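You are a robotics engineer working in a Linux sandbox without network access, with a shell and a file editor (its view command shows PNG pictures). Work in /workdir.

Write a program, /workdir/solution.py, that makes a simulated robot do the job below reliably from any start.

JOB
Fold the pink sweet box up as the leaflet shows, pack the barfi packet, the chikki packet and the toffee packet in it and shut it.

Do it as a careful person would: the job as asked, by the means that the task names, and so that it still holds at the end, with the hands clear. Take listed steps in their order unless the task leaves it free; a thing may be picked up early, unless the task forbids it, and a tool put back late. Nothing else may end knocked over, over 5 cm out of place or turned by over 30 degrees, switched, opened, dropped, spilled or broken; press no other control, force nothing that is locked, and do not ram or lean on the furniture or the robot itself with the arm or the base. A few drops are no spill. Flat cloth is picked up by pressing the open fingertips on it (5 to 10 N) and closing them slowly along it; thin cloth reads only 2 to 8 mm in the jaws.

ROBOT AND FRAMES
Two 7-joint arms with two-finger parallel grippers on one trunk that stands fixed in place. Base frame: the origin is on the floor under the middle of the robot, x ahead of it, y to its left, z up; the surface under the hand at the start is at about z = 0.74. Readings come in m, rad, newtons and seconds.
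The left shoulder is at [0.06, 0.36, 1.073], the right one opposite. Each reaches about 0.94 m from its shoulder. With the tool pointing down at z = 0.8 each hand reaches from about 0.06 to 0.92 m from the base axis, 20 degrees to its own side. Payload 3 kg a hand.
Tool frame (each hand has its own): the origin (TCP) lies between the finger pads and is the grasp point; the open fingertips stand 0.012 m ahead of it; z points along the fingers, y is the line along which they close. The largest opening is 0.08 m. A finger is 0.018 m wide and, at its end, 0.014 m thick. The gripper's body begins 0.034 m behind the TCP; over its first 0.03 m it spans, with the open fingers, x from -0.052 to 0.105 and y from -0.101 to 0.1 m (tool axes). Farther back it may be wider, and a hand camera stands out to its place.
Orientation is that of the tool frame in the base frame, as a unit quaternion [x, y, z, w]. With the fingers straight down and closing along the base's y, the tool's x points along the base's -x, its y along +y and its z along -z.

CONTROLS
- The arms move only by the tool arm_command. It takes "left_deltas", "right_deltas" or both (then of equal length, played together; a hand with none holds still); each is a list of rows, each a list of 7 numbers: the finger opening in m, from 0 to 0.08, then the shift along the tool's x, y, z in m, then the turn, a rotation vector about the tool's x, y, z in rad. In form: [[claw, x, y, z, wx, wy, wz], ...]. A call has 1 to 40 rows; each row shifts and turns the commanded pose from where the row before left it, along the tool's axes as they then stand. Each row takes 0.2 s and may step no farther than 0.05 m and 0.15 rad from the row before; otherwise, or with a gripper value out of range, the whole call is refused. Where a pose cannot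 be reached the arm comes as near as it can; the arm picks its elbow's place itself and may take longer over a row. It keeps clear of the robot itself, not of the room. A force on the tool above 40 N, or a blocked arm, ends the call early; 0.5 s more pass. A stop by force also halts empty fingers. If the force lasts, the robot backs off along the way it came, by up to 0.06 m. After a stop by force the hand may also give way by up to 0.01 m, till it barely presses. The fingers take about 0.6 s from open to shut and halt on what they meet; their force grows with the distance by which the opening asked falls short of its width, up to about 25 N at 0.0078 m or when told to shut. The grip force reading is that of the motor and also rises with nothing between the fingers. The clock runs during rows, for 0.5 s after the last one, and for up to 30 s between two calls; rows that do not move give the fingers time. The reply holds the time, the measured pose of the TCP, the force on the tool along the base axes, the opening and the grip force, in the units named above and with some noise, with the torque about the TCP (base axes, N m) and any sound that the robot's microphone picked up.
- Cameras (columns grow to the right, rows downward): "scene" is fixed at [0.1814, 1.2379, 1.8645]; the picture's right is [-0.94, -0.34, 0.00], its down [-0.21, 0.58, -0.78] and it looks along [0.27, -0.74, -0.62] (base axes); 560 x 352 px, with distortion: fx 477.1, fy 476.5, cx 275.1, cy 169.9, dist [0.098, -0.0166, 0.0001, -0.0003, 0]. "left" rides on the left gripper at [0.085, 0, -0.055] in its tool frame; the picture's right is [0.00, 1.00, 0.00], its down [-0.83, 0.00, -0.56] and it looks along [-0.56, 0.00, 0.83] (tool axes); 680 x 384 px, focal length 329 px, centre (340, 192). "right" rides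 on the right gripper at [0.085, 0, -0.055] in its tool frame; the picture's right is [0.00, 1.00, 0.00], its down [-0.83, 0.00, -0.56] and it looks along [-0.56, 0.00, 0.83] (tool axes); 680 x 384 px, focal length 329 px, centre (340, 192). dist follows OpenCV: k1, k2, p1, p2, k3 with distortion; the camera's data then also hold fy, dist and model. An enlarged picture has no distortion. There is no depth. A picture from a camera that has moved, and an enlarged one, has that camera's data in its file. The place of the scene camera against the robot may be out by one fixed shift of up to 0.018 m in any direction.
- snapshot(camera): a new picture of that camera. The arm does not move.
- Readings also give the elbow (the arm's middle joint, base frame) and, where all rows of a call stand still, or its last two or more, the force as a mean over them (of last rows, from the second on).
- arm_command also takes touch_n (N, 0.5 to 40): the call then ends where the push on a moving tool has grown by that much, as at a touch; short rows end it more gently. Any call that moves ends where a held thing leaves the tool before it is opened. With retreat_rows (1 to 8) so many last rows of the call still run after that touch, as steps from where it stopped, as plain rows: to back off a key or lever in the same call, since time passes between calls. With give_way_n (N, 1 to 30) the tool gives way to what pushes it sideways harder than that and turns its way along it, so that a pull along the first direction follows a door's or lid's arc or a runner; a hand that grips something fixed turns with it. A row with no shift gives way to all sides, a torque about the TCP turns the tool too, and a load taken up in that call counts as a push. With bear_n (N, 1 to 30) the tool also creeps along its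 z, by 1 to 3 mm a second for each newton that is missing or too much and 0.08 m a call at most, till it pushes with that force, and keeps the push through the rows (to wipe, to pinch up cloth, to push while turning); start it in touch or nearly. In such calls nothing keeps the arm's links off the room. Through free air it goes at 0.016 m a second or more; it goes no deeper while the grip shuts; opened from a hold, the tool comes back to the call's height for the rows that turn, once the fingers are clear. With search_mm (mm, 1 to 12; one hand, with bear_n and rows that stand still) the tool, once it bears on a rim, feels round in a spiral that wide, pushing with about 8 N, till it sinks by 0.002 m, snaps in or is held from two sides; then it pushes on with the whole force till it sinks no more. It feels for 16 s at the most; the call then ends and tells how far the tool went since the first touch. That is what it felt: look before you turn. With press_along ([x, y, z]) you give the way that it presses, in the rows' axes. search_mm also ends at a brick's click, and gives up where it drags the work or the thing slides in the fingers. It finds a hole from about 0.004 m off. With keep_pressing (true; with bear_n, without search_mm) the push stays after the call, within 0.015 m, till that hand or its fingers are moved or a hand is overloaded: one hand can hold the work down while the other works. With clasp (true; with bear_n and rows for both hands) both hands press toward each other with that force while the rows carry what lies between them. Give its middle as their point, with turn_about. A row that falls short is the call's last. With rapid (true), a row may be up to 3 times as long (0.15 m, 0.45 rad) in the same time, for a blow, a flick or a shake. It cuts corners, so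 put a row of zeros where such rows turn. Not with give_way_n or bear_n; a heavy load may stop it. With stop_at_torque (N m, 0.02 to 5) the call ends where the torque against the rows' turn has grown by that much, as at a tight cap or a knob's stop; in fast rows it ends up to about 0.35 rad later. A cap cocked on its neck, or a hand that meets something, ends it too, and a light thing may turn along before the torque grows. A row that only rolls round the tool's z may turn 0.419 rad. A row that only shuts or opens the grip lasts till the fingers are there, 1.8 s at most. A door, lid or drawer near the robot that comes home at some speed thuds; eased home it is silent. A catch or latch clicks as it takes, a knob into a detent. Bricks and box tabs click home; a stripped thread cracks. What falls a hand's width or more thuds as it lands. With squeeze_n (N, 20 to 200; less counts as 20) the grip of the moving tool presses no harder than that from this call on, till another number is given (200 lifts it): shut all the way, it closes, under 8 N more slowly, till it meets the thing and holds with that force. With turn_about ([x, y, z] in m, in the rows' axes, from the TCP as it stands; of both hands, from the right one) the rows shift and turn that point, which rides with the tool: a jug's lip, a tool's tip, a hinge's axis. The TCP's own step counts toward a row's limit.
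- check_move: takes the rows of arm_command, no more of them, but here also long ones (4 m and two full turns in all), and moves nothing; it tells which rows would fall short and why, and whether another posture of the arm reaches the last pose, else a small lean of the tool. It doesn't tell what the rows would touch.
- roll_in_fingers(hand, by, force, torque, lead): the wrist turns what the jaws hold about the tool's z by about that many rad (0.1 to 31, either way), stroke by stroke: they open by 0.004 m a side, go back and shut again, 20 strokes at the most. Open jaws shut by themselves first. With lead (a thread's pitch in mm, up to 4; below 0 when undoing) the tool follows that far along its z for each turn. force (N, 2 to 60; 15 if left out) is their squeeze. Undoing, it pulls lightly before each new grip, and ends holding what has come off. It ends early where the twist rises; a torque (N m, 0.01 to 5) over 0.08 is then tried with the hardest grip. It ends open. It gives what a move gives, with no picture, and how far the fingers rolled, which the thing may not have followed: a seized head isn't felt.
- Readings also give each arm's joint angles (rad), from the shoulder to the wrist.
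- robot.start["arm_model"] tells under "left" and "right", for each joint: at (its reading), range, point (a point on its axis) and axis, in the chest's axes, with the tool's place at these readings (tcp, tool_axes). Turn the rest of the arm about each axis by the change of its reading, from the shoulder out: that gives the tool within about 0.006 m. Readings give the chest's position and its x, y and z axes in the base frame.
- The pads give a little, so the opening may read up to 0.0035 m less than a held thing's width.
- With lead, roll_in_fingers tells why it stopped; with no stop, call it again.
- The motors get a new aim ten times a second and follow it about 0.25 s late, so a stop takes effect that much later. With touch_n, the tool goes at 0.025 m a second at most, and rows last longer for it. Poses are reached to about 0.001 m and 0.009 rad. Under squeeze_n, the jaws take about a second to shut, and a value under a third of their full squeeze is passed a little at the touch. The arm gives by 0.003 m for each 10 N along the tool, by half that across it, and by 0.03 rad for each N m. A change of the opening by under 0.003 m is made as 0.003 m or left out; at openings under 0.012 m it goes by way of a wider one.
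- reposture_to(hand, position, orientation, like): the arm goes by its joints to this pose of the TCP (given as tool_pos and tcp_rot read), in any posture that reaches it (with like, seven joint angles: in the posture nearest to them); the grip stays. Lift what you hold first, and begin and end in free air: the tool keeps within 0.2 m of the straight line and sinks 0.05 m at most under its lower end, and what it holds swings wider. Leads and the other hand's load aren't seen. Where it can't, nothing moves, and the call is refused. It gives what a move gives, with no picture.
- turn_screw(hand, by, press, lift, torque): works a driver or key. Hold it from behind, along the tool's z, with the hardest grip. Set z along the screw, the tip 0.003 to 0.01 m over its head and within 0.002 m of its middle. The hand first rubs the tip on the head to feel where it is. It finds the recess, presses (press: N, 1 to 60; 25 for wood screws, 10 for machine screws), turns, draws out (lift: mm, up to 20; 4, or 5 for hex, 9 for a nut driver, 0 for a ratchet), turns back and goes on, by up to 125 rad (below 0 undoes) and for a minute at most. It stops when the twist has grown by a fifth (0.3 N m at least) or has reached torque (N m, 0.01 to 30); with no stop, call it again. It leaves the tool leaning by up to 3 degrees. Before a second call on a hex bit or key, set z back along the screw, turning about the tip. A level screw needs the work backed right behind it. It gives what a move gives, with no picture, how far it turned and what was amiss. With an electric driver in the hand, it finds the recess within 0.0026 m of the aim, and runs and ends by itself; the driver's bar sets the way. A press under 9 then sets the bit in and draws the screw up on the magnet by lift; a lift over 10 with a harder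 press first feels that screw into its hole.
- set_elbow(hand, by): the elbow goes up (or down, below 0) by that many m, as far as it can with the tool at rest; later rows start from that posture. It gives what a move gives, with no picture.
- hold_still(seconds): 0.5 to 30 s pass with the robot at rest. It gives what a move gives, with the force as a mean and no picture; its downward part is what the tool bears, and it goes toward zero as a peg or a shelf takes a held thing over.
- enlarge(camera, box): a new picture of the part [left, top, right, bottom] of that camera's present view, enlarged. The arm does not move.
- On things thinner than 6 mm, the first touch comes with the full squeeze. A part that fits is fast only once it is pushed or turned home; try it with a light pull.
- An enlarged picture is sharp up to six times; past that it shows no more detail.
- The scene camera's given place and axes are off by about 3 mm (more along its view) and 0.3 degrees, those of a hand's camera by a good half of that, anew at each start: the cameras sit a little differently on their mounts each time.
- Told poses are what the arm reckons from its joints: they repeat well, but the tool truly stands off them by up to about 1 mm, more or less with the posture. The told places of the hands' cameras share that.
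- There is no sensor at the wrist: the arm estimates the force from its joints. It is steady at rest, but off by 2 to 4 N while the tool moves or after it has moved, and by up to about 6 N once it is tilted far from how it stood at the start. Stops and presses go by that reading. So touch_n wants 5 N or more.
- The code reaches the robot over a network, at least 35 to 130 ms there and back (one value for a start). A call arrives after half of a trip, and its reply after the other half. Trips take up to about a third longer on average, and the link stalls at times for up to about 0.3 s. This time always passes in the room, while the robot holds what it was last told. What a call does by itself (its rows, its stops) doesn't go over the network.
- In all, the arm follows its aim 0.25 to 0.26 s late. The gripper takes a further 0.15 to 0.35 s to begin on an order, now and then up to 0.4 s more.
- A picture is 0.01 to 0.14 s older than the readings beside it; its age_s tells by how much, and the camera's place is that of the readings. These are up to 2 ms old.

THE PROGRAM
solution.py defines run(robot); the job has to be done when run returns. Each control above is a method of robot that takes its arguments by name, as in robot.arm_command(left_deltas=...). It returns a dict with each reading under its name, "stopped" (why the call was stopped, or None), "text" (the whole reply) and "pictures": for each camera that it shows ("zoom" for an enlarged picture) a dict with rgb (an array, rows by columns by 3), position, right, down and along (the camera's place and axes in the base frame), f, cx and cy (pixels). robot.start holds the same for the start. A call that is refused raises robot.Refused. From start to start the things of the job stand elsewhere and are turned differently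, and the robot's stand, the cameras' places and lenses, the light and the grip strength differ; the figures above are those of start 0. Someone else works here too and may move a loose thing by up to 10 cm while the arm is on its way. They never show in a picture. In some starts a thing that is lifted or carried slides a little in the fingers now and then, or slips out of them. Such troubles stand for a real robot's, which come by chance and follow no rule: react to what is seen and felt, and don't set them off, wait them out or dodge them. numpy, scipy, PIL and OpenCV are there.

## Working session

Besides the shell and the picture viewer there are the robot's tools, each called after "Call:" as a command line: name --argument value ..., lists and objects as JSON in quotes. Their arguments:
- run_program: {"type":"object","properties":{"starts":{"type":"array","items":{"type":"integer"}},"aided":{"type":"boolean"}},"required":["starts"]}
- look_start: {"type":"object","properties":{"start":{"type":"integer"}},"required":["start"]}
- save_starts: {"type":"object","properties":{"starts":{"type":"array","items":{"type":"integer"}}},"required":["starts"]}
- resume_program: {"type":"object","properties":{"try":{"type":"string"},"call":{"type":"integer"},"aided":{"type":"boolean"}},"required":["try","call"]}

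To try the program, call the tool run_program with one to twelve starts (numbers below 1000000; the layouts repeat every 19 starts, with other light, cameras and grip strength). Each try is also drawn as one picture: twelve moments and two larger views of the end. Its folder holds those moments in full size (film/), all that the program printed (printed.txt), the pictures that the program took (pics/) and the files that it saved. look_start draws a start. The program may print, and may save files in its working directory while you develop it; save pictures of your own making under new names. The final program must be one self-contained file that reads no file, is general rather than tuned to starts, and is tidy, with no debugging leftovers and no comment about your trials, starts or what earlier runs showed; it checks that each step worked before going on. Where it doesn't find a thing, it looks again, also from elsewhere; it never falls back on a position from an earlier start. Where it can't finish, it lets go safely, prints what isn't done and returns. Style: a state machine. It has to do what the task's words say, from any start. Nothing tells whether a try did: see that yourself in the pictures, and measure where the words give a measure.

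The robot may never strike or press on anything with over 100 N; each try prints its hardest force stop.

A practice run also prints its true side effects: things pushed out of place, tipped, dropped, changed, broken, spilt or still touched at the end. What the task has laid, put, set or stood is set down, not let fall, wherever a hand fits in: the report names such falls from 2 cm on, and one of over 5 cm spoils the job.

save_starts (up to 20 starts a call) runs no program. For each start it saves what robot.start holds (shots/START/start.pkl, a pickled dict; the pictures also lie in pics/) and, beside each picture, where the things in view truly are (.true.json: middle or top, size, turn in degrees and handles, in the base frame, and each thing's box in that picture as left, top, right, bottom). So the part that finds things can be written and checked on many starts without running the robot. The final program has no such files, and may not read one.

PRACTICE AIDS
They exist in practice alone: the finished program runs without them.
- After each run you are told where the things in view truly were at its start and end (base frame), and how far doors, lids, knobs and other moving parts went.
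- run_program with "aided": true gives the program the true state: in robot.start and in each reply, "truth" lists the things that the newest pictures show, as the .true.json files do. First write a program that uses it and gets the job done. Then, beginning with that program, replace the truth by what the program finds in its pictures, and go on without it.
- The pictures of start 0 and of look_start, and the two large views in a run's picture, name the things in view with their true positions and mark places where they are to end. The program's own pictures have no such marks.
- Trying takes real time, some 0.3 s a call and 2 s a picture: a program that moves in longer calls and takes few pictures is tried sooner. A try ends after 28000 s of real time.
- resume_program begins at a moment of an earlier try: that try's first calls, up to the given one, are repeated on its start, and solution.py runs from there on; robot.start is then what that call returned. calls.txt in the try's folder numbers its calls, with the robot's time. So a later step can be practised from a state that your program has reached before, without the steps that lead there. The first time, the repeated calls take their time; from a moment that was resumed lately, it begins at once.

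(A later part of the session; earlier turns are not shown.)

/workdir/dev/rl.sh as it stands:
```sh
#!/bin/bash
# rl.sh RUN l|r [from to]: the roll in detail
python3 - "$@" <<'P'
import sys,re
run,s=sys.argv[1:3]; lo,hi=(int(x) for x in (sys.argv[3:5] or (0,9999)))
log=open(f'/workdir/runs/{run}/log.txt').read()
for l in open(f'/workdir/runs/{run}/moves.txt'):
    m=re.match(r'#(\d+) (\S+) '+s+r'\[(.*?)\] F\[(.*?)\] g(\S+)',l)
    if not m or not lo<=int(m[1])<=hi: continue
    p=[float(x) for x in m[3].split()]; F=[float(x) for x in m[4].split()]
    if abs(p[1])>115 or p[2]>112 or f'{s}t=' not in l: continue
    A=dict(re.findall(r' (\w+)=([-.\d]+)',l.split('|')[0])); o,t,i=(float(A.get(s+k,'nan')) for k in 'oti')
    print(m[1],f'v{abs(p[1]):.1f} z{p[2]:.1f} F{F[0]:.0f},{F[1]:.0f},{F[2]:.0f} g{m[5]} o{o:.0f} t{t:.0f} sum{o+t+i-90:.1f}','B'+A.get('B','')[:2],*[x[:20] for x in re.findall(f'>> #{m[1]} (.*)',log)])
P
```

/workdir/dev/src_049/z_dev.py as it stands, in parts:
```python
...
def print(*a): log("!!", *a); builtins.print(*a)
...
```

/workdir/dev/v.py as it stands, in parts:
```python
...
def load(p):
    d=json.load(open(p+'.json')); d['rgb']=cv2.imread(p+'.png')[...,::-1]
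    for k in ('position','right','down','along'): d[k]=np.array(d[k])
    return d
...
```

```bash
cd /workdir && sed -n '/== pack the toffee/,$p' runs/049_start19/moves.txt | head -22 | sed -E 's/ (B|F|L|T|l[a-z]+|r[a-z]+)=[-0-9.]+//g' | cut -c1-230; echo; sed -n '/== pack the toffee/,$p' runs/049_start20/moves.txt | head -40 | sed -E 's/ (B|F|L|T|l[a-z]+|r[a-z]+)=[-0-9.]+//g' | cut -c1-230; grep -A14 "== pack the toffee" runs/049_start20/log.txt | cut -c1-200
```

```text
== pack the toffee packet
#475 755.2 r[   8.5 -200.6  229.6] F[-1.6 -0.7  1.3] g79.8  true[ 0.3 -0.1] -0.0 | le[ 144.   365.9 1388.1] [ -30.    0.   27.  132.   13.   49. -102.] re[ 181.9 -274.  1363.9] [ 42.  13. -12. 118.  16.  46. -70.]
#476 756.2 l[ 13.1 260.1 229. ] F[ 1.5  0.7 -0.6] g79.8  true[ 0.3 -0.1] -0.0 | le[ 148.9  379.  1386.9] [ -33.    2.   23.  131.   12.   50. -108.] re[ 182.1 -273.  1363.1] [ 42.  13. -12. 117.  16.  46. -70.]
#477 759.4 r[ -25.7 -443.6  318.7] F[ 1.4  0.5 -1.1] g79.8  true[ 0.1 -0.2] 0.1 | le[ 148.9  379.  1386.9] [ -33.    2.   23.  131.   12.   50. -107.] re[ 129.9 -355.1 1392.1] [ 33.  -3. -24. 119.   1.  77.   9.]
#479 761.7 r[  84.2 -525.7  167.5] F[ 0.1 -1.1  0.2] g79.8  true[ 0.1 -0.2] 0.1 | le[ 148.9  379.  1386.9] [ -33.    2.   23.  131.   12.   50. -107.] re[ 290.1 -310.1 1299.9] [ 22.  33. -30.  97.  23.  77.   8.]
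#481 763.5 r[  34.5 -504.8   66.7] F[ 0.5 -0.9 -1. ] g71.8  true[ 0.1 -0.2] 0.1 | le[ 148.9  379.  1386.9] [ -33.    2.   23.  131.   12.   50. -107.] re[ 256.9 -282.  1322.1] [ 32.  27. -28. 128.  26.  30.   8.]
#483 764.8 r[  33.6 -505.1   29.7] F[ 0.1 -2.1  0.2] g71.8 M[34.2 13.6  9. ]  true[ 0.1 -0.2] 0.1 | le[ 148.   379.  1386.9] [ -33.    1.   23.  131.   12.   50. -107.] re[ 278.1 -277.  1301. ] [ 29.  32. -24. 127.  29.  27.   5.]
#484 766.4 r[  34.  -504.5   25.3] F[-0.1 -1.7  1.2] g71.8 M[18.1 10.8  7. ] touch true[ 0.1 -0.2] 0.1 | le[ 148.   379.  1386.9] [ -33.    2.   23.  131.   12.   50. -107.] re[ 281.  -277.1 1298.9] [ 29.  32. -24. 127.  30.  27. 
#485 767.1 r[  33.8 -504.7   24.8] F[-0.7  0.2  6.4] g72.0 M[48.1  4.5  9. ]  true[ 0.1 -0.2] 0.1 | le[ 148.   379.  1386.9] [ -33.    2.   23.  131.   12.   50. -107.] re[ 280.9 -278.  1299.2] [ 28.  32. -23. 127.  30.  26.   5.]
#486 768.5 r[  33.6 -505.1   97.4] F[ 0.4 -1.1 -1.1] g71.8  true[ 0.1 -0.2] 0.1 | le[ 148.   379.  1386.9] [ -33.    2.   23.  131.   12.   50. -107.] re[ 238.1 -291.1 1337.9] [ 34.  23. -30. 129.  21.  33.  11.]
#487 772.1 r[  37.1 -530.3  141.6] F[-0.3 -0.6 -0.2] g0.0 touch true[ 0.1 -0.2] 0.1 | le[ 148.9  379.1 1386.9] [ -33.    2.   23.  131.   12.   50. -107.] re[ 238.9 -329.9 1344.2] [ 24.  21. -33. 123.  48.  56.  45.]
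#488 773.1 l[ 11.9 200.1 228.9] F[-0.4  1.9  0. ] g79.8  true[ 0.1 -0.2] 0.1 | le[ 144.2  365.  1389.2] [ -29.    0.   25.  132.   13.   49. -102.] re[ 238.9 -329.9 1344.2] [ 24.  21. -33. 123.  48.  56.  45.]
#489 774.2 r[  37.2 -530.6  141.8] F[-0.6 -1.2 -0.8] g12.0  true[ 0.1 -0.2] 0.1 | le[ 144.   365.9 1389. ] [ -29.    0.   25.  132.   13.   49. -102.] re[ 238.9 -329.9 1344.2] [ 24.  21. -33. 123.  48.  56.  45.]
#490 775.5 r[  37.  -542.1  165.6] F[-0.7 -1.   0.6] g12.0 touch true[ 0.1 -0.2] 0.1 | le[ 144.   365.9 1389. ] [ -29.    0.   25.  132.   13.   49. -102.] re[ 228.  -336.9 1352.1] [ 24.  18. -34. 122.  45.  58.  47.]
#491 776.2 l[ 12.2 199.9 229. ] F[1.7 1.3 0.1] g79.8  true[ 0.1 -0.2] 0.1 | le[ 144.   365.9 1389. ] [ -29.    0.   25.  132.   13.   49. -102.] re[ 228.  -336.9 1352.1] [ 24.  18. -34. 122.  45.  58.  47.]
#492 777.4 r[  37.1 -542.1  165.7] F[-0.6 -1.   0.6] g23.9  true[ 0.1 -0.2] 0.1 | le[ 144.   365.9 1389. ] [ -29.    0.   25.  132.   13.   49. -102.] re[ 228.  -336.9 1352.1] [ 24.  18. -34. 122.  45.  58.  47.]
#493 778.3 r[  36.6 -541.7  172. ] F[-0.6 -0.7  1.1] g23.9 touch true[ 0.1 -0.2] 0.1 | le[ 144.   365.9 1389. ] [ -29.    0.   25.  132.   13.   49. -102.] re[ 224.1 -338.9 1355.1] [ 24.  17. -34. 122.  44.  59.  47.]
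#494 779.1 l[ 12.1 200.3 229. ] F[ 0.1 -0.4  0.2] g79.8  true[ 0.1 -0.2] 0.1 | le[ 144.   365.9 1389. ] [ -29.    0.   25.  132.   13.   49. -102.] re[ 223.9 -338.8 1354. ] [ 24.  17. -34. 123.  44.  59.  47.]
#495 780.2 r[  35.5 -541.6  171.4] F[-0.9 -1.   0.9] g35.9  true[ 0.1 -0.2] 0.1 | le[ 144.   365.9 1389. ] [ -29.    0.   25.  132.   13.   49. -102.] re[ 223.9 -339.  1355.1] [ 24.  17. -34. 123.  44.  59.  47.]
#496 781.1 r[  35.3 -541.7  174.2] F[-1.2 -1.1  0.5] g35.9 touch true[ 0.1 -0.2] 0.1 | le[ 144.   365.9 1389. ] [ -29.    0.   25.  132.   13.   49. -102.] re[ 222.  -339.9 1356. ] [ 24.  17. -35. 123.  44.  59.  48.]
#497 781.9 l[ 12.2 199.9 229. ] F[ 0.8 -0.3 -0.1] g79.8  true[ 0.1 -0.2] 0.1 | le[ 144.   365.9 1389. ] [ -29.    0.   25.  132.   13.   49. -102.] re[ 223.  -339.9 1356.1] [ 24.  17. -35. 123.  44.  59.  48.]
#498 783.1 r[  35.1 -541.6  173.9] F[-1.1 -1.2  0.5] g48.1  true[ 0.1 -0.2] 0.1 | le[ 144.   365.9 1389. ] [ -29.    0.   25.  132.   13.   49. -102.] re[ 222.  -339.9 1355.8] [ 24.  17. -35. 123.  44.  59.  48.]

== pack the toffee packet
#499 783.7 r[  12.  -200.3  230.9] F[-0.3  0.6  0.3] g80.0  true[-0.3 -0.8] 0.1 | le[ 138.   363.  1390.1] [ -30.   -1.   27.  133.   14.   49. -103.] re[ 168.8 -258.9 1363.9] [ 58.  13. -28. 118.  21.  47. -73.]
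#500 784.7 l[  7.5 261.  230.6] F[ 1.1 -0.2 -3.2] g80.0  true[-0.3 -0.9] 0.2 | le[ 144.   376.9 1387.9] [ -33.    1.   23.  132.   13.   50. -109.] re[ 169. -258. 1363.] [ 58.  13. -28. 118.  20.  47. -72.]
#501 787.8 r[ -11.5 -446.2  321. ] F[-3.4  1.5  0.1] g80.0  true[-0.3 -0.8] 0.1 | le[ 144.   376.9 1387.9] [ -33.    1.   23.  132.   13.   50. -109.] re[ 129.8 -360.2 1391.9] [ 49.  -3. -40. 119.  -0.  77.  10.]
#503 790.4 r[  95.  -472.9  168.7] F[-2.7  2.1  1.3] g80.0  true[-0.3 -0.8] 0.1 | le[ 143.1  377.1 1388. ] [ -33.    1.   23.  132.   13.   50. -109.] re[ 257.7 -249.9 1308.2] [ 42.  31. -36. 103.   3.  67. -46.]
#505 792.3 r[  60.8 -513.8   69.3] F[-0.8  0.7  1. ] g71.8  true[-0.3 -0.8] 0.1 | le[ 144.2  376.9 1387.9] [ -33.    1.   23.  132.   13.   50. -109.] re[ 261.1 -283.  1317.9] [ 31.  28. -28. 126.  25.  31. -67.]
#507 793.5 r[  59.9 -514.1   31.5] F[-2.   1.1  1.9] g71.8 M[ -5.8 -21.   -5. ]  true[-0.3 -0.8] 0.1 | le[ 144.2  376.9 1387.9] [ -33.    1.   23.  132.   13.   50. -109.] re[ 283.  -280.3 1298.2] [ 28.  33. -24. 125.  28.  28. -6
#508 796.9 r[  60.3 -514.4    9.4] F[-1.  -0.1  4. ] g71.8 M[ -4.8 -23.   -8. ] touch true[-0.3 -0.8] 0.1 | le[ 144.2  376.9 1387.9] [ -33.    1.   23.  132.   13.   50. -109.] re[ 295.1 -279.  1284.9] [ 26.  36. -22. 124.  29.  2
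#509 798.0 r[  60.7 -514.4   15.2] F[-0.4  0.6  0.8] g71.8 M[ -5.9 -16.  -16. ]  true[-0.3 -0.8] 0.1 | le[ 144.2  376.9 1387.9] [ -33.    1.   23.  132.   13.   50. -109.] re[ 292.  -279.  1289.1] [ 27.  35. -23. 124.  29.  26. -7
#510 800.3 r[  60.7 -514.5   15.6] F[-0.9  1.6 -0.2] g48.8 M[-18.8 -22.1 -12. ]  true[-0.3 -0.8] 0.1 | le[ 144.2  376.9 1387.9] [ -33.    1.   23.  132.   13.   50. -109.] re[ 292.2 -280.8 1288.8] [ 26.  35. -22. 124.  29.  26. -7
#511 801.7 r[  60.4 -514.2   84.7] F[-1.8  0.3  0.1] g48.8  true[-0.3 -0.8] 0.1 | le[ 144.2  376.9 1387.9] [ -33.    1.   23.  132.   13.   50. -109.] re[ 252.1 -291.8 1328.2] [ 30.  25. -28. 127.  22.  32. -65.]
#512 806.1 r[ -29.7 -249.5   89.3] F[-2.5  0.7  0.6] g48.8  true[-0.4 -0.8] 0.1 | le[ 144.2  376.9 1387.9] [ -33.    1.   23.  132.   13.   50. -109.] re[ 134.2 -150.9 1312. ] [ 87.  32. -52. 131.  44.  30.  92.]
#513 807.1 l[  8.  200.2 229.6] F[ 0.7  0.8 -3.5] g80.0  true[-0.3 -0.8] 0.1 | le[ 138.   363.1 1389.9] [ -29.   -1.   26.  134.   14.   49. -103.] re[ 135.1 -150.9 1313. ] [ 87.  32. -52. 131.  44.  30.  92.]
#515 809.2 r[ -13.4 -105.8  140. ] F[-0.8  2.1 -0.2] g28.9 touch true[-0.1 -0.4] 0.2 | le[ 138.   363.1 1389.9] [ -29.   -1.   25.  134.   14.   49. -103.] re[ 121.1 -116.2 1281. ] [ 91.  40. -53. 110.  38.  45. 109.]
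#516 810.0 l[  7.9 200.8 229.6] F[-0.2 -1.7 -2.2] g80.0  true[-0.1 -0.4] 0.2 | le[ 138.   363.1 1389.9] [ -29.   -1.   25.  133.   14.   49. -103.] re[ 121.1 -116.2 1281. ] [ 91.  40. -53. 110.  38.  45. 109.]
#517 811.1 r[ -13.3 -105.7  140.1] F[-2.   2.1 -0.2] g12.1  true[-0.1 -0.4] 0.2 | le[ 138.   363.1 1389.9] [ -29.   -1.   25.  133.   14.   49. -103.] re[ 120.9 -115.9 1282. ] [ 91.  40. -53. 110.  38.  45. 109.]
#518 812.7 r[ -21.4 -105.2  209.1] F[-1.1  1.2 -0.1] g12.1  true[-0.5 -0.5] 0.3 | le[ 138.   363.1 1389.9] [ -29.   -1.   25.  133.   14.   49. -103.] re[ 104.9 -143.9 1313.8] [ 97.  34. -60. 110.  31.  50. 113.]
#519 813.9 r[ -22.1 -105.6  259.9] F[-1.8  1.5 -0.4] g12.1  true[-0.2 -0.6] 0.2 | le[ 138.   363.1 1389.9] [ -29.   -1.   25.  133.   14.   49. -103.] re[  91.  -150.9 1321.9] [103.  33. -68. 108.  31.  57. 113.]
#520 817.0 r[ -23.2 -165.3  320.4] F[-1.9  1.8 -0.6] g12.1  true[-0.  -0.4] 0.2 | le[ 138.   363.1 1389.9] [ -29.   -1.   25.  133.   14.   49. -103.] re[ 126.  -244.8 1370.9] [ 92.  13. -58. 109.  12.  65.  30.]
#521 820.2 r[  12.7 -200.4  229.9] F[-1.2  2.2  1.7] g79.6  true[-0.2 -0.6] 0.2 | le[ 138.   363.1 1389.9] [ -29.   -1.   25.  134.   14.   49. -103.] re[ 159.  -239.1 1360.2] [ 72.  16. -43. 117.  27.  49. -77.]
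#522 820.9 l[  7.8 200.6 229.8] F[-1.6  1.2 -2.9] g80.0  true[-0.2 -0.6] 0.2 | le[ 138.   363.1 1389.9] [ -29.   -1.   25.  133.   14.   49. -103.] re[ 159.  -239.1 1360.2] [ 72.  16. -43. 117.  27.  48. -77.]
#524 825.2 r[ 34.    0.2 199.7] F[-2.9  1.2  0.9] g79.6  true[-0.2 -0.6] 0.2 | le[ 138.   363.1 1389.9] [ -29.   -1.   25.  134.   14.   49. -103.] re[ 286.9 -134.9 1140. ] [ 53.  66. -35.  36.  43. 100.  35.]
#526 828.6 r[  11.  -199.7  229.8] F[-0.5  1.5  0.2] g79.6  true[-0.3 -0.7] 0.2 | le[ 138.   363.1 1389.9] [ -29.   -1.   25.  133.   14.   49. -103.] re[ 159.1 -240.1 1360. ] [ 71.  16. -42. 118.  26.  48. -76.]
#527 834.7 r[ -13.4 -173.9   79.5] F[-1.6  0.5  0.2] g0.0  true[-0.4 -0.6] 0.2 | le[ 138.   363.1 1389.9] [ -29.   -1.   25.  134.   14.   49. -103.] re[ 321.8 -351.9 1268.1] [ -12.   43.   50.  114.  -47.   46. -203.]
#528 840.0 r[-12.9 -58.8  80.5] F[-0.4 -0.2  2. ] g0.0  true[0.5 0.1] 0.9 | le[ 138.   363.1 1389.9] [ -29.   -1.   25.  133.   14.   49. -103.] re[ 339.  -279.  1223.1] [   4.   52.   48.   96.  -47.   54. -199.]
#529 842.2 r[-13.1 -69.2  79.8] F[-1.4  2.8  1.9] g0.0  true[0.5 0.1] 0.9 | le[ 138.   363.1 1389.9] [ -29.   -1.   25.  133.   14.   49. -103.] re[ 338.1 -286.  1227. ] [   3.   51.   48.   98.  -47.   53. -199.]
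#530 843.9 r[-12.9 -69.2 170.1] F[-0.6  0.7  0.4] g0.0  true[0.6 0.2] 0.9 | le[ 138.   363.1 1389.9] [ -29.   -1.   25.  133.   14.   49. -103.] re[ 315.1 -299.  1267.8] [  -1.   44.   54.   98.  -40.   60. -202.]
#531 844.6 l[  7.7 200.6 229.7] F[ 0.6  0.5 -2.8] g80.0  true[0.6 0.2] 0.9 | le[ 138.   363.1 1389.9] [ -29.   -1.   25.  133.   14.   49. -103.] re[ 315.  -298.1 1267.9] [  -1.   44.   54.   98.  -40.   60. -202.]
#533 846.5 r[ -4.  -56.  175.5] F[-1.2  0.7  1.3] g79.6  true[-0.2 -0.6] 0.2 | le[ 138.   363.1 1389.9] [ -29.   -1.   25.  133.   14.   49. -103.] re[ 385.8 -338.1 1068. ] [ -10.   94.  101.   89.  -90.   99. -209.]
#535 847.4 r[ -4.5 -55.9 175.3] F[-1.1  0.8  2.6] g79.6  true[-0.2 -0.6] 0.2 | le[ 138.   363.1 1389.9] [ -29.   -1.   25.  133.   14.   49. -103.] re[ 386.  -337.  1068.2] [ -10.   94.  100.   89.  -90.   99. -209.]
#536 848.1 r[ -4.5 -55.9 175.3] F[-1.1  0.7  2.7] g79.6  true[-0.2 -0.6] 0.2 | le[ 138.   363.1 1389.9] [ -29.   -1.   25.  133.   14.   49. -103.] re[ 386.  -337.  1068.2] [ -10.   94.  100.   89.  -90.   99. -209.]
#537 851.1 r[ -16.4 -156.8  149.2] F[-2.4  0.5  1. ] g0.0 touch true[-0.2 -0.6] 0.2 | le[ 138.   363.1 1389.9] [ -29.   -1.   25.  133.   14.   49. -103.] re[ 372.  -440.  1125.9] [ -29.   80.   89.  109.  -81.   85. -191.]
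#538 851.9 l[ 10.3 200.5 229.5] F[-0.7  0.3 -3. ] g80.0  true[-0.2 -0.6] 0.2 | le[ 139.   364.  1390.1] [ -29.   -1.   25.  133.   14.   49. -103.] re[ 372.  -440.  1125.9] [ -29.   80.   89.  109.  -81.   85. -191.]
#539 853.0 r[ -16.4 -156.9  149.3] F[-2.3  0.4  1. ] g12.1  true[-0.2 -0.6] 0.2 | le[ 139.1  362.8 1390. ] [ -29.   -1.   25.  133.   14.   49. -103.] re[ 372.  -440.  1125.9] [ -29.   80.   89.  109.  -81.   85. -191.]
#540 854.6 r[ -16.2 -157.2  219.6] F[-3.3 -0.1 -0.3] g12.1  true[-0.1 -0.5] 0.0 | le[ 139.2  364.  1390. ] [ -29.   -1.   25.  133.   14.   49. -103.] re[ 367.  -438.1 1154. ] [ -29.   76.   95.  107.  -76.   90. -192.]
#541 855.7 r[ -16.5 -157.1  259.8] F[-1.2  0.6 -1.4] g12.1  true[-0.1 -0.5] 0.0 | le[ 139.2  364.  1390. ] [ -29.   -1.   25.  133.   14.   49. -103.] re[ 362.1 -434.  1172.9] [ -29.   74.   98.  105.  -72.   93. -193.]
#542 857.0 r[ -16.3 -169.2  271.5] F[-0.1  1.8  0.6] g12.1  true[-0.1 -0.5] 0.0 | le[ 139.2  362.9 1390.1] [ -29.   -1.   25.  133.   14.   49. -103.] re[ 378.1 -429.2 1095.1] [ -26.   91.  110.  105.  -85.  109. -209.]
#543 858.5 r[ -16.6 -169.1  271.7] F[-1.7  2.1  0.6] g80.0  true[-0.1 -0.5] 0.0 | le[ 139.2  362.9 1390.1] [ -29.   -1.   25.  133.   14.   49. -103.] re[ 378.1 -429.2 1095.1] [ -26.   91.  110.  105.  -85.  109. -209.]
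#544 859.3 l[ 10.3 200.  229.9] F[-0.4  1.1 -2.8] g80.0  true[-0.1 -0.5] 0.0 | le[ 139.2  362.9 1390.1] [ -29.   -1.   25.  133.   14.   49. -103.] re[ 378.8 -428.8 1095. ] [ -26.   91.  110.  105.  -85.  109. -209.]
#546 860.4 r[ -16.5 -169.3  271.7] F[-1.6  2.   0.7] g80.0  true[-0.1 -0.7] 0.0 | le[ 139.2  362.9 1390.1] [ -29.   -1.   25.  133.   14.   49. -103.] re[ 378.8 -428.8 1095. ] [ -26.   91.  110.  105.  -85.  109. -209.]
== pack the toffee packet #498 t=780
  fit#502 toffee 1.00 [ 608.9 -349.5  762.5   51.3] (array([ 1.9, -1.5, -3.5]), np.float64(0.3), 0)
  fit#504 toffee 1.00 [ 608.2 -347.1  763.4   51.1] (array([ 1.2,  0.9, -2.6]), np.float64(0.1), 0)
  fit#506 toffee 1.00 [ 609.  -346.7  764.    51.1] (array([ 2. ,  1.3, -2. ]), np.float64(0.1), 0)
  look#514l 0.88 at [551.6 166.6] -0.5 true[-0.2 -0.6] 0.2 B=89 L=-63 
   >> #515 heard: thud
   >> #515 stopped in row 6 (right hand): the held thing left the tool; the commanded pose is now the measured one
!! pack the toffee packet: a move was stopped: stopped in row 6 (right hand): the held thing left the tool; the commanded pose is now the measured one
  look#523l 0.87 at [551.8 166.7] -0.5 true[-0.3 -0.7] 0.2 B=89 L=-63 rw=94/92 
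  look#532l 0.84 at [552.5 167.5] 0.3 true[-0.2 -0.6] 0.2 B=89 L=-62 
   >> #533 right hand out of reach, approached as far as the arm can: row 4 (row 4: joint 7 at its end (1 is at the shoulder); short by 0.007 m and 0.122 rad)
   >> #535 right hand out of reach, approached as far as the arm can: row 1 (row 1: joint 7 at its end (1 is at the shoulder); short by 0.009 m and 0.122 rad)
   >> #536 right hand out of reach, approached as far as the arm can: row 1 (row 1: joint 7 at its end (1 is at the shoulder); short by 0.007 m and 0.122 rad)
   >> #537 the right upper arm leant on something, up to 55 N
   >> #537 stopped in row 9 (right hand): the arm was blocked (upper arm on something outside); the commanded pose is now the measured one
```

```bash
cd /workdir && ls runs/049_start20 runs/049_start20/film; python3 - <<'P'
import pickle,glob
for run in ('049_start19','049_start20','049_start27','049_start31','049_start35'):
    R=pickle.load(open(f'runs/{run}/rec.pkl','rb'))
    last={}
    for x in R:
        for t in x['truth']:
            if 'packet' in t['name']:
                c=tuple(round(1000*v) for v in t['centre'])+(round(t['yaw']),t['tilt'])
                p=last.get(t['name'])
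                if p is None or max(abs(a-b) for a,b in zip(p[:3],c[:3]))>3: print(run,x['call'],t['name'],c)
                last[t['name']]=c
P
```

```text
runs/049_start20:
calls.txt
film
film.png
log.txt
moves.txt
pics
printed.txt
rec.pkl
solution.py
states.txt

runs/049_start20/film:
00_0s.png
01_36s.png
02_76s.png
03_100s.png
04_146s.png
05_213s.png
06_297s.png
07_415s.png
08_571s.png
09_675s.png
10_790s.png
11_914s.png
049_start19 3 barfi packet (665, -184, 758, 156, 0)
049_start19 3 chikki packet (631, -262, 758, 156, 0)
049_start19 3 toffee packet (596, -340, 758, 156, 0)
049_start19 438 barfi packet (536, -45, 818, 89, 17)
049_start19 446 barfi packet (565, 160, 751, 90, 0)
049_start19 464 chikki packet (530, -86, 834, 90, 7)
049_start19 472 chikki packet (563, 164, 767, 90, 0)
049_start20 3 barfi packet (475, -241, 758, -129, 0)
049_start20 3 chikki packet (541, -295, 758, -129, 0)
049_start20 3 toffee packet (607, -348, 758, -129, 0)
049_start20 462 barfi packet (525, -43, 819, 88, 17)
049_start20 470 barfi packet (560, 163, 751, 88, 0)
049_start20 488 chikki packet (521, -83, 832, 90, 7)
049_start20 496 chikki packet (557, 167, 767, 90, 0)
049_start20 514 toffee packet (520, -82, 832, 90, 7)
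049_start20 523 toffee packet (540, 15, 748, 92, 0)
049_start27 3 barfi packet (653, -377, 758, -83, 0)
049_start27 3 chikki packet (738, -366, 758, -83, 0)
049_start27 3 toffee packet (822, -355, 758, -83, 0)
049_start27 451 barfi packet (533, -45, 819, -91, 17)
049_start27 459 barfi packet (566, 160, 751, -91, 0)
049_start27 477 chikki packet (532, -85, 832, -89, 7)
049_start27 486 chikki packet (548, 1, 748, -89, 0)
049_start27 495 barfi packet (569, 167, 751, -87, 0)
049_start27 504 barfi packet (570, 173, 751, -84, 0)
049_start31 3 barfi packet (682, -280, 758, 98, 0)
049_start31 3 chikki packet (598, -291, 758, 98, 0)
049_start31 3 toffee packet (513, -302, 758, 98, 0)
049_start31 429 barfi packet (539, -42, 818, 90, 16)
049_start31 437 barfi packet (568, 165, 751, 90, 0)
049_start31 463 chikki packet (662, -298, 758, 97, 0)
049_start31 481 chikki packet (536, -83, 831, 92, 7)
049_start31 489 chikki packet (566, 168, 767, 91, 0)
049_start31 507 toffee packet (537, -82, 831, 91, 7)
049_start31 515 toffee packet (566, 169, 783, 92, 0)
049_start35 3 barfi packet (586, -140, 758, 177, 0)
049_start35 3 chikki packet (582, -225, 758, 177, 0)
049_start35 3 toffee packet (578, -310, 758, 177, 0)
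049_start35 423 barfi packet (501, -40, 818, 88, 17)
049_start35 431 barfi packet (538, 165, 751, 88, 0)
049_start35 441 chikki packet (591, -193, 758, 177, 0)
049_start35 457 chikki packet (597, -172, 758, 177, 0)
049_start35 475 chikki packet (499, -80, 832, 89, 7)
049_start35 483 chikki packet (538, 168, 767, 89, 0)
049_start35 501 toffee packet (498, -81, 831, 89, 7)
049_start35 509 toffee packet (536, 168, 783, 89, 0)
049_start35 538 barfi packet (532, 162, 751, 92, 0)
049_start35 538 chikki packet (532, 166, 767, 93, 0)
049_start35 538 toffee packet (531, 165, 783, 93, 0)
```

```bash
cd /workdir && grep -c "" runs/049_start33/moves.txt; grep -E "==|>>|!!" runs/049_start33/log.txt | sed -n '/roll the left/,/right wing/p' | cut -c1-160; dev/rl.sh 049_start33 l | sed -n '12,140p' | cut -c1-90
```

```text
578
== roll the left wall #206 t=361
   >> #235 stopped in row 14 (left hand): the held thing left the tool; the commanded pose is now the measured one
   >> #323 heard: click, click
== roll the right wall #332 t=513
   >> #380 stopped in row 14 (right hand): the held thing left the tool; the commanded pose is now the measured one
   >> #434 heard: click, click
== fold the right wing #445 t=646
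234 v87.1 z32.2 F0,-3,-1 g80.0 o90 t99 sum136.4 B86
235 v82.5 z30.5 F0,-4,1 g26.0 o90 t99 sum159.0 B86 stopped in row 14 (l
236 v82.9 z30.9 F0,-4,1 g29.4 o90 t99 sum157.0 B86
237 v88.6 z38.3 F0,-8,0 g19.7 o89 t90 sum164.0 B86
238 v88.6 z38.3 F0,-8,0 g19.5 o89 t90 sum164.0 B86
239 v88.6 z39.5 F0,-6,0 g19.1 o89 t89 sum164.6 B86
240 v88.6 z38.8 F-1,-7,3 g19.1 o89 t88 sum164.6 B86
241 v89.0 z40.1 F-0,-7,0 g18.7 o89 t87 sum165.3 B86
242 v88.7 z39.2 F-1,-7,2 g18.7 o89 t86 sum165.4 B86
243 v89.5 z40.3 F-0,-7,1 g17.2 o89 t83 sum167.0 B86
244 v89.6 z39.8 F-0,-7,2 g17.2 o89 t82 sum167.1 B86
245 v89.6 z40.3 F0,-7,1 g16.8 o89 t81 sum167.6 B86
246 v89.6 z39.5 F0,-6,3 g16.8 o89 t81 sum167.9 B86
247 v88.6 z39.7 F0,-2,1 g16.6 o89 t80 sum168.1 B86
248 v87.9 z40.2 F1,-0,0 g16.4 o89 t80 sum168.3 B86
249 v87.9 z39.7 F1,-0,1 g16.4 o89 t80 sum168.4 B86
250 v88.9 z37.5 F2,-5,2 g16.4 o89 t80 sum168.5 B86
251 v89.2 z35.8 F2,-5,2 g16.4 o89 t80 sum168.7 B86
252 v90.0 z33.3 F2,-3,2 g16.2 o89 t78 sum169.5 B86
253 v90.0 z33.2 F2,-5,7 g16.2 o89 t78 sum169.5 B86
254 v90.1 z33.2 F3,-6,10 g16.2 o89 t78 sum169.6 B86
255 v90.1 z33.1 F2,-8,17 g16.2 o89 t78 sum169.6 B86
256 v90.3 z32.2 F3,-7,19 g16.2 o89 t77 sum169.8 B86
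257 v90.0 z29.3 F0,-8,20 g16.6 o89 t77 sum169.9 B86
258 v89.7 z28.8 F2,-7,23 g16.8 o89 t77 sum170.0 B86
259 v89.8 z28.7 F0,-5,24 g16.4 o89 t77 sum170.1 B86
260 v89.8 z28.7 F2,-5,20 g16.4 o89 t77 sum170.2 B86
261 v89.8 z28.7 F1,-5,25 g16.4 o89 t77 sum170.2 B86
262 v89.9 z28.8 F1,-5,22 g16.2 o89 t76 sum170.3 B86
263 v89.9 z28.8 F-1,-6,23 g16.2 o89 t76 sum170.4 B86
264 v90.0 z28.8 F2,-6,22 g16.0 o89 t76 sum170.5 B86
265 v89.9 z28.8 F1,-6,22 g16.0 o89 t76 sum170.6 B86
266 v90.0 z28.8 F1,-6,22 g15.8 o89 t76 sum170.7 B86
267 v90.0 z28.8 F1,-5,26 g15.8 o89 t76 sum170.8 B86
268 v90.2 z29.1 F0,-4,5 g15.3 o89 t75 sum171.3 B86
269 v89.5 z29.3 F1,-2,-0 g15.1 o89 t74 sum171.7 B86
270 v90.7 z29.6 F1,-2,2 g12.4 o90 t70 sum175.5 B86
271 v91.0 z29.6 F4,-6,5 g12.4 o90 t70 sum175.5 B86
272 v91.0 z29.5 F1,-5,12 g12.4 o90 t70 sum175.6 B86
273 v91.0 z29.5 F2,-7,15 g12.4 o90 t70 sum175.7 B86
274 v91.0 z29.5 F1,-6,21 g12.4 o90 t70 sum175.7 B86
275 v91.0 z29.5 F-1,-6,28 g12.4 o90 t70 sum175.8 B86
276 v91.1 z29.5 F-0,-6,28 g12.0 o90 t70 sum175.9 B86
277 v91.2 z29.5 F0,-6,22 g12.0 o90 t70 sum176.0 B86
278 v91.2 z29.5 F-0,-6,28 g11.8 o90 t70 sum176.1 B86
279 v91.5 z29.2 F3,-3,4 g11.3 o90 t70 sum176.9 B86
280 v90.7 z29.9 F5,-0,2 g9.2 o90 t69 sum180.1 B86
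281 v90.9 z29.7 F2,-2,3 g10.5 o90 t69 sum178.7 B86
282 v91.1 z29.7 F2,-4,6 g10.7 o90 t69 sum178.8 B86
283 v91.2 z29.6 F3,-6,12 g10.7 o90 t69 sum178.7 B86
284 v91.3 z29.6 F2,-7,17 g10.7 o90 t69 sum178.7 B86
285 v91.3 z29.5 F-0,-7,24 g10.7 o90 t69 sum178.8 B86
286 v91.4 z31.3 F2,-2,0 g23.7 o90 t69 sum178.7 B86
287 v91.7 z110.0 F1,-3,1 g23.7 o90 t69 sum178.7 B
296 v87.3 z110.0 F2,-2,-0 g39.9 o90 t69 sum178.4 B
297 v87.6 z31.8 F-0,-3,-0 g39.9 o90 t70 sum178.3 B86
298 v83.6 z30.0 F1,-2,-2 g27.9 o90 t70 sum178.0 B86
299 v91.1 z37.6 F2,-4,-2 g12.4 o90 t69 sum178.0 B86
300 v90.8 z37.0 F0,-2,-2 g9.2 o90 t69 sum180.1 B86
301 v90.7 z37.0 F-1,-0,-1 g9.2 o90 t69 sum180.2 B86
302 v90.3 z35.8 F1,-5,-0 g13.0 o90 t71 sum174.0 B86
303 v90.5 z35.8 F0,-5,4 g12.6 o90 t71 sum174.3 B86
304 v90.6 z34.9 F3,-6,7 g12.6 o90 t71 sum174.4 B86
305 v90.4 z32.6 F4,-9,8 g13.0 o90 t71 sum174.4 B86
306 v90.3 z30.7 F3,-7,8 g13.0 o90 t71 sum174.5 B86
307 v90.5 z29.6 F3,-6,11 g13.2 o90 t71 sum174.4 B86
308 v90.5 z29.6 F1,-5,19 g13.2 o90 t71 sum174.5 B86
309 v90.5 z29.5 F0,-7,22 g13.2 o90 t71 sum174.5 B86
310 v90.5 z29.5 F1,-6,28 g13.2 o90 t71 sum174.5 B86
311 v90.6 z29.5 F1,-5,29 g12.8 o90 t71 sum174.5 B86
312 v90.6 z29.5 F4,-6,24 g12.8 o90 t71 sum174.6 B86
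313 v90.7 z29.6 F-0,-6,26 g12.6 o90 t71 sum174.7 B86
314 v90.7 z29.6 F4,-6,24 g12.6 o90 t71 sum174.9 B86
315 v90.7 z29.6 F1,-4,25 g12.4 o90 t70 sum175.3 B86
316 v90.9 z29.6 F1,-6,25 g12.2 o90 t70 sum175.5 B86
317 v90.9 z29.6 F0,-4,25 g12.0 o90 t70 sum175.7 B86
318 v90.9 z29.6 F0,-4,22 g12.0 o90 t70 sum176.0 B86
319 v90.8 z29.6 F1,-4,30 g11.8 o90 t70 sum176.3 B86
320 v91.8 z29.6 F3,-2,1 g10.1 o90 t69 sum178.7 B86
321 v91.7 z29.6 F-1,0,3 g9.2 o90 t72 sum180.4 B86
322 v91.7 z28.9 F2,-2,-1 g10.5 o90 t79 sum179.2 B86
323 v91.9 z28.5 F3,-5,3 g10.5 o90 t81 sum179.1 B87 heard: click, click
324 v91.7 z28.5 F2,-6,10 g10.5 o90 t81 sum179.1 B87
325 v91.8 z28.4 F3,-6,14 g10.3 o90 t81 sum179.1 B87
326 v91.5 z27.5 F2,-6,17 g10.7 o90 t89 sum179.9 B87
327 v91.5 z27.3 F0,-6,23 g10.7 o90 t90 sum180.0 B87
328 v92.1 z28.4 F1,-3,0 g23.7 o90 t90 sum179.0 B88
329 v92.7 z110.2 F1,-2,-1 g23.7 o90 t90 sum179.0 B
341 v62.3 z109.4 F-0,-2,-0 g44.9 o90 t90 sum179.0 B88
344 v63.2 z45.6 F-0,-3,-0 g44.9 o90 t90 sum179.0 B88
345 v62.7 z45.4 F-1,-3,-0 g2.9 o90 t90 sum179.0 B88
346 v63.5 z46.3 F-2,-2,-2 g2.9 o90 t90 sum179.0 B88
347 v63.6 z46.4 F-0,-2,1 g2.9 o90 t90 sum179.0 B88
348 v63.6 z46.4 F-0,-2,1 g2.9 o90 t90 sum179.0 B88
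349 v63.7 z46.4 F-0,-2,1 g2.9 o90 t90 sum179.0 B88
350 v63.7 z45.4 F-1,-2,10 g2.9 o90 t90 sum179.0 B88
351 v63.7 z45.3 F0,0,9 g2.9 o90 t90 sum179.0 B88
352 v63.7 z45.3 F-1,0,14 g2.9 o90 t90 sum179.0 B88
448 v63.9 z50.4 F0,-1,-1 g2.9 o90 t90 sum179.1 B89
449 v65.0 z50.1 F1,-0,0 g2.9 o90 t90 sum179.1 B89
450 v64.2 z49.9 F1,-0,0 g2.9 o90 t90 sum179.1 B89
451 v64.3 z50.0 F1,-0,0 g2.9 o90 t90 sum179.1 B89
452 v63.7 z46.1 F0,-1,1 g2.9 o90 t90 sum179.1 B89
453 v63.7 z44.6 F-2,-1,12 g2.9 o90 t90 sum179.1 B89
471 v61.2 z44.3 F0,-2,0 g2.9 o90 t90 sum179.1 B90
472 v61.5 z44.4 F0,-2,0 g29.8 o90 t90 sum179.1 B90
625 v30.3 z96.1 F4,-3,1 g51.4 o90 t89 sum179.0 B91
626 v30.1 z92.1 F1,-2,3 g51.7 o90 t89 sum179.0 B91
628 v30.3 z101.9 F-2,-2,-0 g50.2 o90 t89 sum179.0 B91 stopped in row 4 (le
629 v29.7 z110.7 F-0,-3,-1 g50.2 o90 t89 sum179.0 B91
636 v30.4 z95.4 F2,-2,1 g51.2 o90 t89 sum179.0 B91
637 v30.4 z92.2 F1,-4,2 g51.2 o90 t89 sum179.0 B91
639 v31.1 z97.6 F0,-2,-1 g50.0 o90 t89 sum179.0 B91 stopped in row 3 (le
640 v29.4 z110.1 F1,-3,-3 g50.0 o90 t89 sum179.0 B91
647 v0.3 z72.1 F0,-2,2 g0.0 onan t89 sumnan B91
649 v0.0 z86.6 F2,-1,-0 g0.0 onan t89 sumnan B91
```

```bash
cd /workdir && for r in 23 25 29 30 31 33 35 36; do echo "-- $r"; grep -E ">>|!!" runs/049_start$r/log.txt | grep -v "click" | cut -c1-170 | head -12; done
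```

```text
-- 23
   >> #245 stopped in row 12 (left hand): the held thing left the tool; the commanded pose is now the measured one
   >> #311 stopped in row 14 (right hand): the held thing left the tool; the commanded pose is now the measured one
!! The box is packed and shut.
-- 25
   >> #10 right hand out of reach, approached as far as the arm can: row 12 (row 12: the arm is stretched; short by 0.006 m and 0.017 rad)
   >> #505 stopped in row 6 (left hand): the held thing left the tool; the commanded pose is now the measured one
!! The box is packed and shut.
-- 29
   >> #28 right hand out of reach, approached as far as the arm can: row 11 (row 11: the arm would meet the robot's body; short by 0.001 m and 0.0 rad)
   >> #233 stopped in row 14 (left hand): the held thing left the tool; the commanded pose is now the measured one
   >> #311 stopped in row 14 (right hand): the held thing left the tool; the commanded pose is now the measured one
   >> #533 stopped in row 6 (left hand): the held thing left the tool; the commanded pose is now the measured one
   >> #544 stopped in row 3 (left hand): the held thing left the tool; the commanded pose is now the measured one
!! The box is packed and shut.
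-- 30
   >> #243 stopped in row 7 (left hand): the held thing left the tool; the commanded pose is now the measured one
   >> #252 stopped in row 1 (left hand): the held thing left the tool; the commanded pose is now the measured one
   >> #310 stopped in row 12 (right hand): the held thing left the tool; the commanded pose is now the measured one
   >> #312 stopped in row 7 (right hand): the held thing left the tool; the commanded pose is now the measured one
   >> #515 stopped in row 5 (left hand): the held thing left the tool; the commanded pose is now the measured one
   >> #526 stopped in row 4 (left hand): the held thing left the tool; the commanded pose is now the measured one
!! The box is packed and shut.
-- 31
   >> #238 stopped in row 13 (left hand): the held thing left the tool; the commanded pose is now the measured one
   >> #438 right hand out of reach, approached as far as the arm can: row 13 (row 13: the arm is stretched; short by 0.003 m and 0.052 rad)
!! pack the chikki packet: the fingers had no room beside the chikki packet
   >> #464 right hand out of reach, approached as far as the arm can: row 13 (row 13: the arm is stretched; short by 0.007 m and 0.052 rad)
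   >> #490 right hand out of reach, approached as far as the arm can: row 13 (row 13: the arm is stretched; short by 0.003 m and 0.07 rad)
   >> #516 right hand out of reach, approached as far as the arm can: row 13 (row 13: the arm is stretched; short by 0.003 m and 0.07 rad)
!! The box is packed and shut.
-- 33
   >> #27 right hand out of reach, approached as far as the arm can: row 10 (row 10: the arm would meet the robot's body; short by 0.002 m and 0.0 rad)
   >> #235 stopped in row 14 (left hand): the held thing left the tool; the commanded pose is now the measured one
   >> #380 stopped in row 14 (right hand): the held thing left the tool; the commanded pose is now the measured one
   >> #628 stopped in row 4 (left hand): the held thing left the tool; the commanded pose is now the measured one
   >> #639 stopped in row 3 (left hand): the held thing left the tool; the commanded pose is now the measured one
!! The box is packed and shut.
-- 35
   >> #233 stopped in row 14 (left hand): the held thing left the tool; the commanded pose is now the measured one
   >> #303 stopped in row 13 (right hand): the held thing left the tool; the commanded pose is now the measured one
!! pack the chikki packet: the fingers had no room beside the chikki packet
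   >> #545 stopped in row 3 (left hand): the held thing left the tool; the commanded pose is now the measured one
!! The box is packed and shut.
-- 36
!! raise the back wall: the fingers did not get round the front wall
!! raise the back wall: the fingers did not get round the front wall
!! raise the back wall: the front wall is not between the fingers
!! raise the back wall: the front wall is not between the fingers
!! raise the back wall: the front wall is not between the fingers
   >> #306 stopped in row 13 (left hand): the held thing left the tool; the commanded pose is now the measured one
   >> #452 stopped in row 13 (right hand): the held thing left the tool; the commanded pose is now the measured one
!! The box is packed and shut.
```

```bash
cd /workdir && for r in 23 30 35; do echo "-- $r"; dev/rl.sh 049_start$r l | awk '/g80.0/{next} {print}' | head -24 | cut -c1-70; done
```

```text
-- 23
226 v67.7 z60.5 F-2,1,1 g79.9 o84 t76 sum81.8 B86
227 v67.6 z43.9 F-1,2,1 g79.9 o86 t92 sum101.7 B86
228 v67.0 z37.4 F-1,1,3 g79.9 o86 t90 sum107.6 B86
229 v67.0 z37.1 F2,3,8 g79.9 o86 t90 sum108.0 B86
230 v66.3 z37.0 F-4,2,14 g79.9 o87 t92 sum108.1 B86
231 v65.7 z37.0 F-1,2,15 g79.9 o87 t94 sum108.1 B86
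232 v65.2 z36.9 F-0,3,15 g79.9 o88 t94 sum108.1 B86
233 v65.1 z36.9 F2,3,15 g79.9 o88 t94 sum108.1 B86
234 v63.4 z36.8 F1,2,18 g79.9 o89 t94 sum108.1 B86
235 v62.8 z37.0 F-0,2,15 g79.9 o90 t94 sum108.1 B86
236 v62.1 z37.0 F-0,3,16 g79.9 o90 t94 sum108.1 B86
237 v66.5 z33.6 F1,2,15 g79.9 o90 t99 sum114.9 B86
238 v71.7 z31.0 F0,4,16 g79.9 o90 t99 sum122.4 B86
239 v71.8 z31.0 F-1,2,20 g79.9 o90 t99 sum122.4 B86
240 v76.3 z29.3 F3,0,17 g79.9 o90 t99 sum129.3 B86
241 v76.3 z29.3 F-1,3,23 g79.9 o90 t99 sum129.3 B86
242 v80.4 z28.1 F-2,1,22 g79.9 o90 t99 sum134.5 B86
244 v83.0 z32.8 F-1,-1,-0 g79.9 o90 t99 sum133.9 B86
245 v82.3 z30.2 F-1,-1,-0 g28.6 o90 t99 sum158.6 B86 stopped in row 12
246 v82.7 z31.4 F-0,-1,-1 g28.6 o90 t99 sum158.2 B86
247 v89.2 z38.2 F-0,-4,-0 g15.0 o89 t76 sum170.3 B86
248 v90.3 z37.6 F0,1,-1 g9.2 o90 t75 sum180.0 B86
249 v90.3 z37.6 F0,1,-1 g9.2 o90 t75 sum180.0 B86
250 v90.5 z37.5 F-0,-2,0 g10.5 o90 t81 sum179.6 B87 heard: click, clic
-- 30
242 v82.4 z30.7 F-1,-2,-1 g29.1 o90 t99 sum158.6 B86
243 v89.3 z37.1 F-0,-2,-1 g10.7 o90 t69 sum178.2 B85 stopped in row 7 
244 v90.9 z38.0 F0,-1,-1 g13.8 o90 t69 sum178.1 B85
245 v90.2 z38.0 F-1,-3,-1 g9.2 o90 t70 sum180.0 B85
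246 v89.5 z37.3 F0,-1,-0 g9.2 o90 t70 sum180.1 B85
247 v89.3 z37.1 F-1,-3,0 g11.7 o90 t70 sum175.5 B85
248 v90.1 z35.8 F1,-5,2 g11.7 o90 t70 sum175.6 B85
249 v90.1 z35.0 F2,-6,7 g11.7 o90 t70 sum175.8 B85
250 v90.2 z34.1 F2,-6,10 g11.8 o90 t70 sum175.8 B85
251 v90.8 z29.4 F3,-7,6 g11.0 o90 t70 sum178.0 B85
252 v91.7 z28.0 F-0,-2,1 g10.0 o90 t81 sum180.0 B87 heard: click, clic
253 v91.9 z28.0 F-2,-2,10 g10.2 o90 t81 sum180.0 B88
254 v92.2 z28.0 F2,-7,12 g10.3 o90 t81 sum180.0 B88
255 v92.2 z27.7 F2,-6,16 g10.2 o90 t84 sum180.1 B88
256 v92.0 z26.9 F1,-6,20 g10.1 o90 t90 sum179.9 B88
257 v92.1 z26.9 F1,-7,24 g10.1 o90 t90 sum180.0 B88
258 v92.2 z29.0 F-0,-0,-0 g24.1 o90 t90 sum179.1 B88
259 v92.2 z109.3 F-0,0,-2 g24.1 o90 t90 sum179.1 B
272 v62.5 z110.3 F0,1,-1 g45.0 o90 t90 sum179.1 B88
275 v62.6 z45.7 F-1,0,-0 g45.0 o90 t90 sum179.1 B88
276 v62.6 z46.2 F-1,-0,-1 g2.9 o90 t90 sum179.0 B88
277 v62.4 z46.7 F-1,-0,-2 g2.9 o90 t90 sum179.0 B88
278 v62.5 z47.1 F-1,-2,-1 g2.9 o90 t90 sum179.0 B88
279 v62.6 z47.2 F-1,-2,-1 g2.9 o90 t90 sum179.0 B88
-- 35
233 v83.1 z30.6 F0,-1,0 g28.3 o90 t99 sum158.1 B86 stopped in row 14 (
234 v82.8 z30.8 F-0,-1,-1 g28.1 o90 t99 sum157.6 B86
235 v88.6 z37.8 F-0,-6,-1 g18.9 o89 t87 sum165.0 B86
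236 v88.7 z37.9 F-0,-5,-1 g18.7 o89 t87 sum165.4 B86
237 v90.8 z39.3 F1,1,-2 g9.5 o90 t78 sum180.0 B86
238 v90.7 z38.0 F1,2,-1 g9.5 o90 t78 sum180.1 B86
239 v90.7 z37.8 F1,0,-1 g9.5 o90 t78 sum180.1 B86
240 v91.1 z37.6 F0,-3,0 g10.7 o90 t81 sum179.5 B88 heard: click, click
241 v92.3 z34.8 F2,-4,1 g10.7 o90 t81 sum179.9 B88
242 v93.1 z32.5 F2,-5,3 g10.9 o90 t81 sum180.0 B88
243 v93.5 z30.4 F3,-4,4 g10.9 o90 t81 sum180.0 B88
244 v93.8 z29.0 F3,-5,4 g11.1 o90 t81 sum180.0 B88
245 v93.9 z28.5 F4,-8,8 g11.3 o90 t82 sum180.0 B88
246 v93.7 z28.3 F-1,-7,14 g11.1 o90 t82 sum180.0 B88
247 v93.7 z27.6 F4,-7,16 g10.9 o90 t87 sum179.9 B88
248 v93.7 z27.3 F2,-6,21 g10.9 o90 t90 sum180.0 B88
249 v93.7 z27.2 F-0,-6,26 g10.9 o90 t90 sum180.0 B88
250 v94.0 z29.3 F1,-2,1 g23.9 o90 t90 sum179.0 B88
251 v93.6 z109.7 F0,0,-2 g23.9 o90 t90 sum179.0 B
264 v61.0 z110.3 F-1,2,-0 g44.9 o90 t90 sum179.0 B88
267 v62.7 z46.4 F-0,1,-2 g44.9 o90 t90 sum179.0 B88
268 v62.9 z45.9 F-0,1,-2 g2.9 o90 t90 sum179.0 B88
269 v63.0 z46.8 F-0,1,-1 g2.9 o90 t90 sum179.0 B88
270 v63.1 z47.1 F-1,-1,-1 g2.9 o90 t90 sum179.0 B88
```

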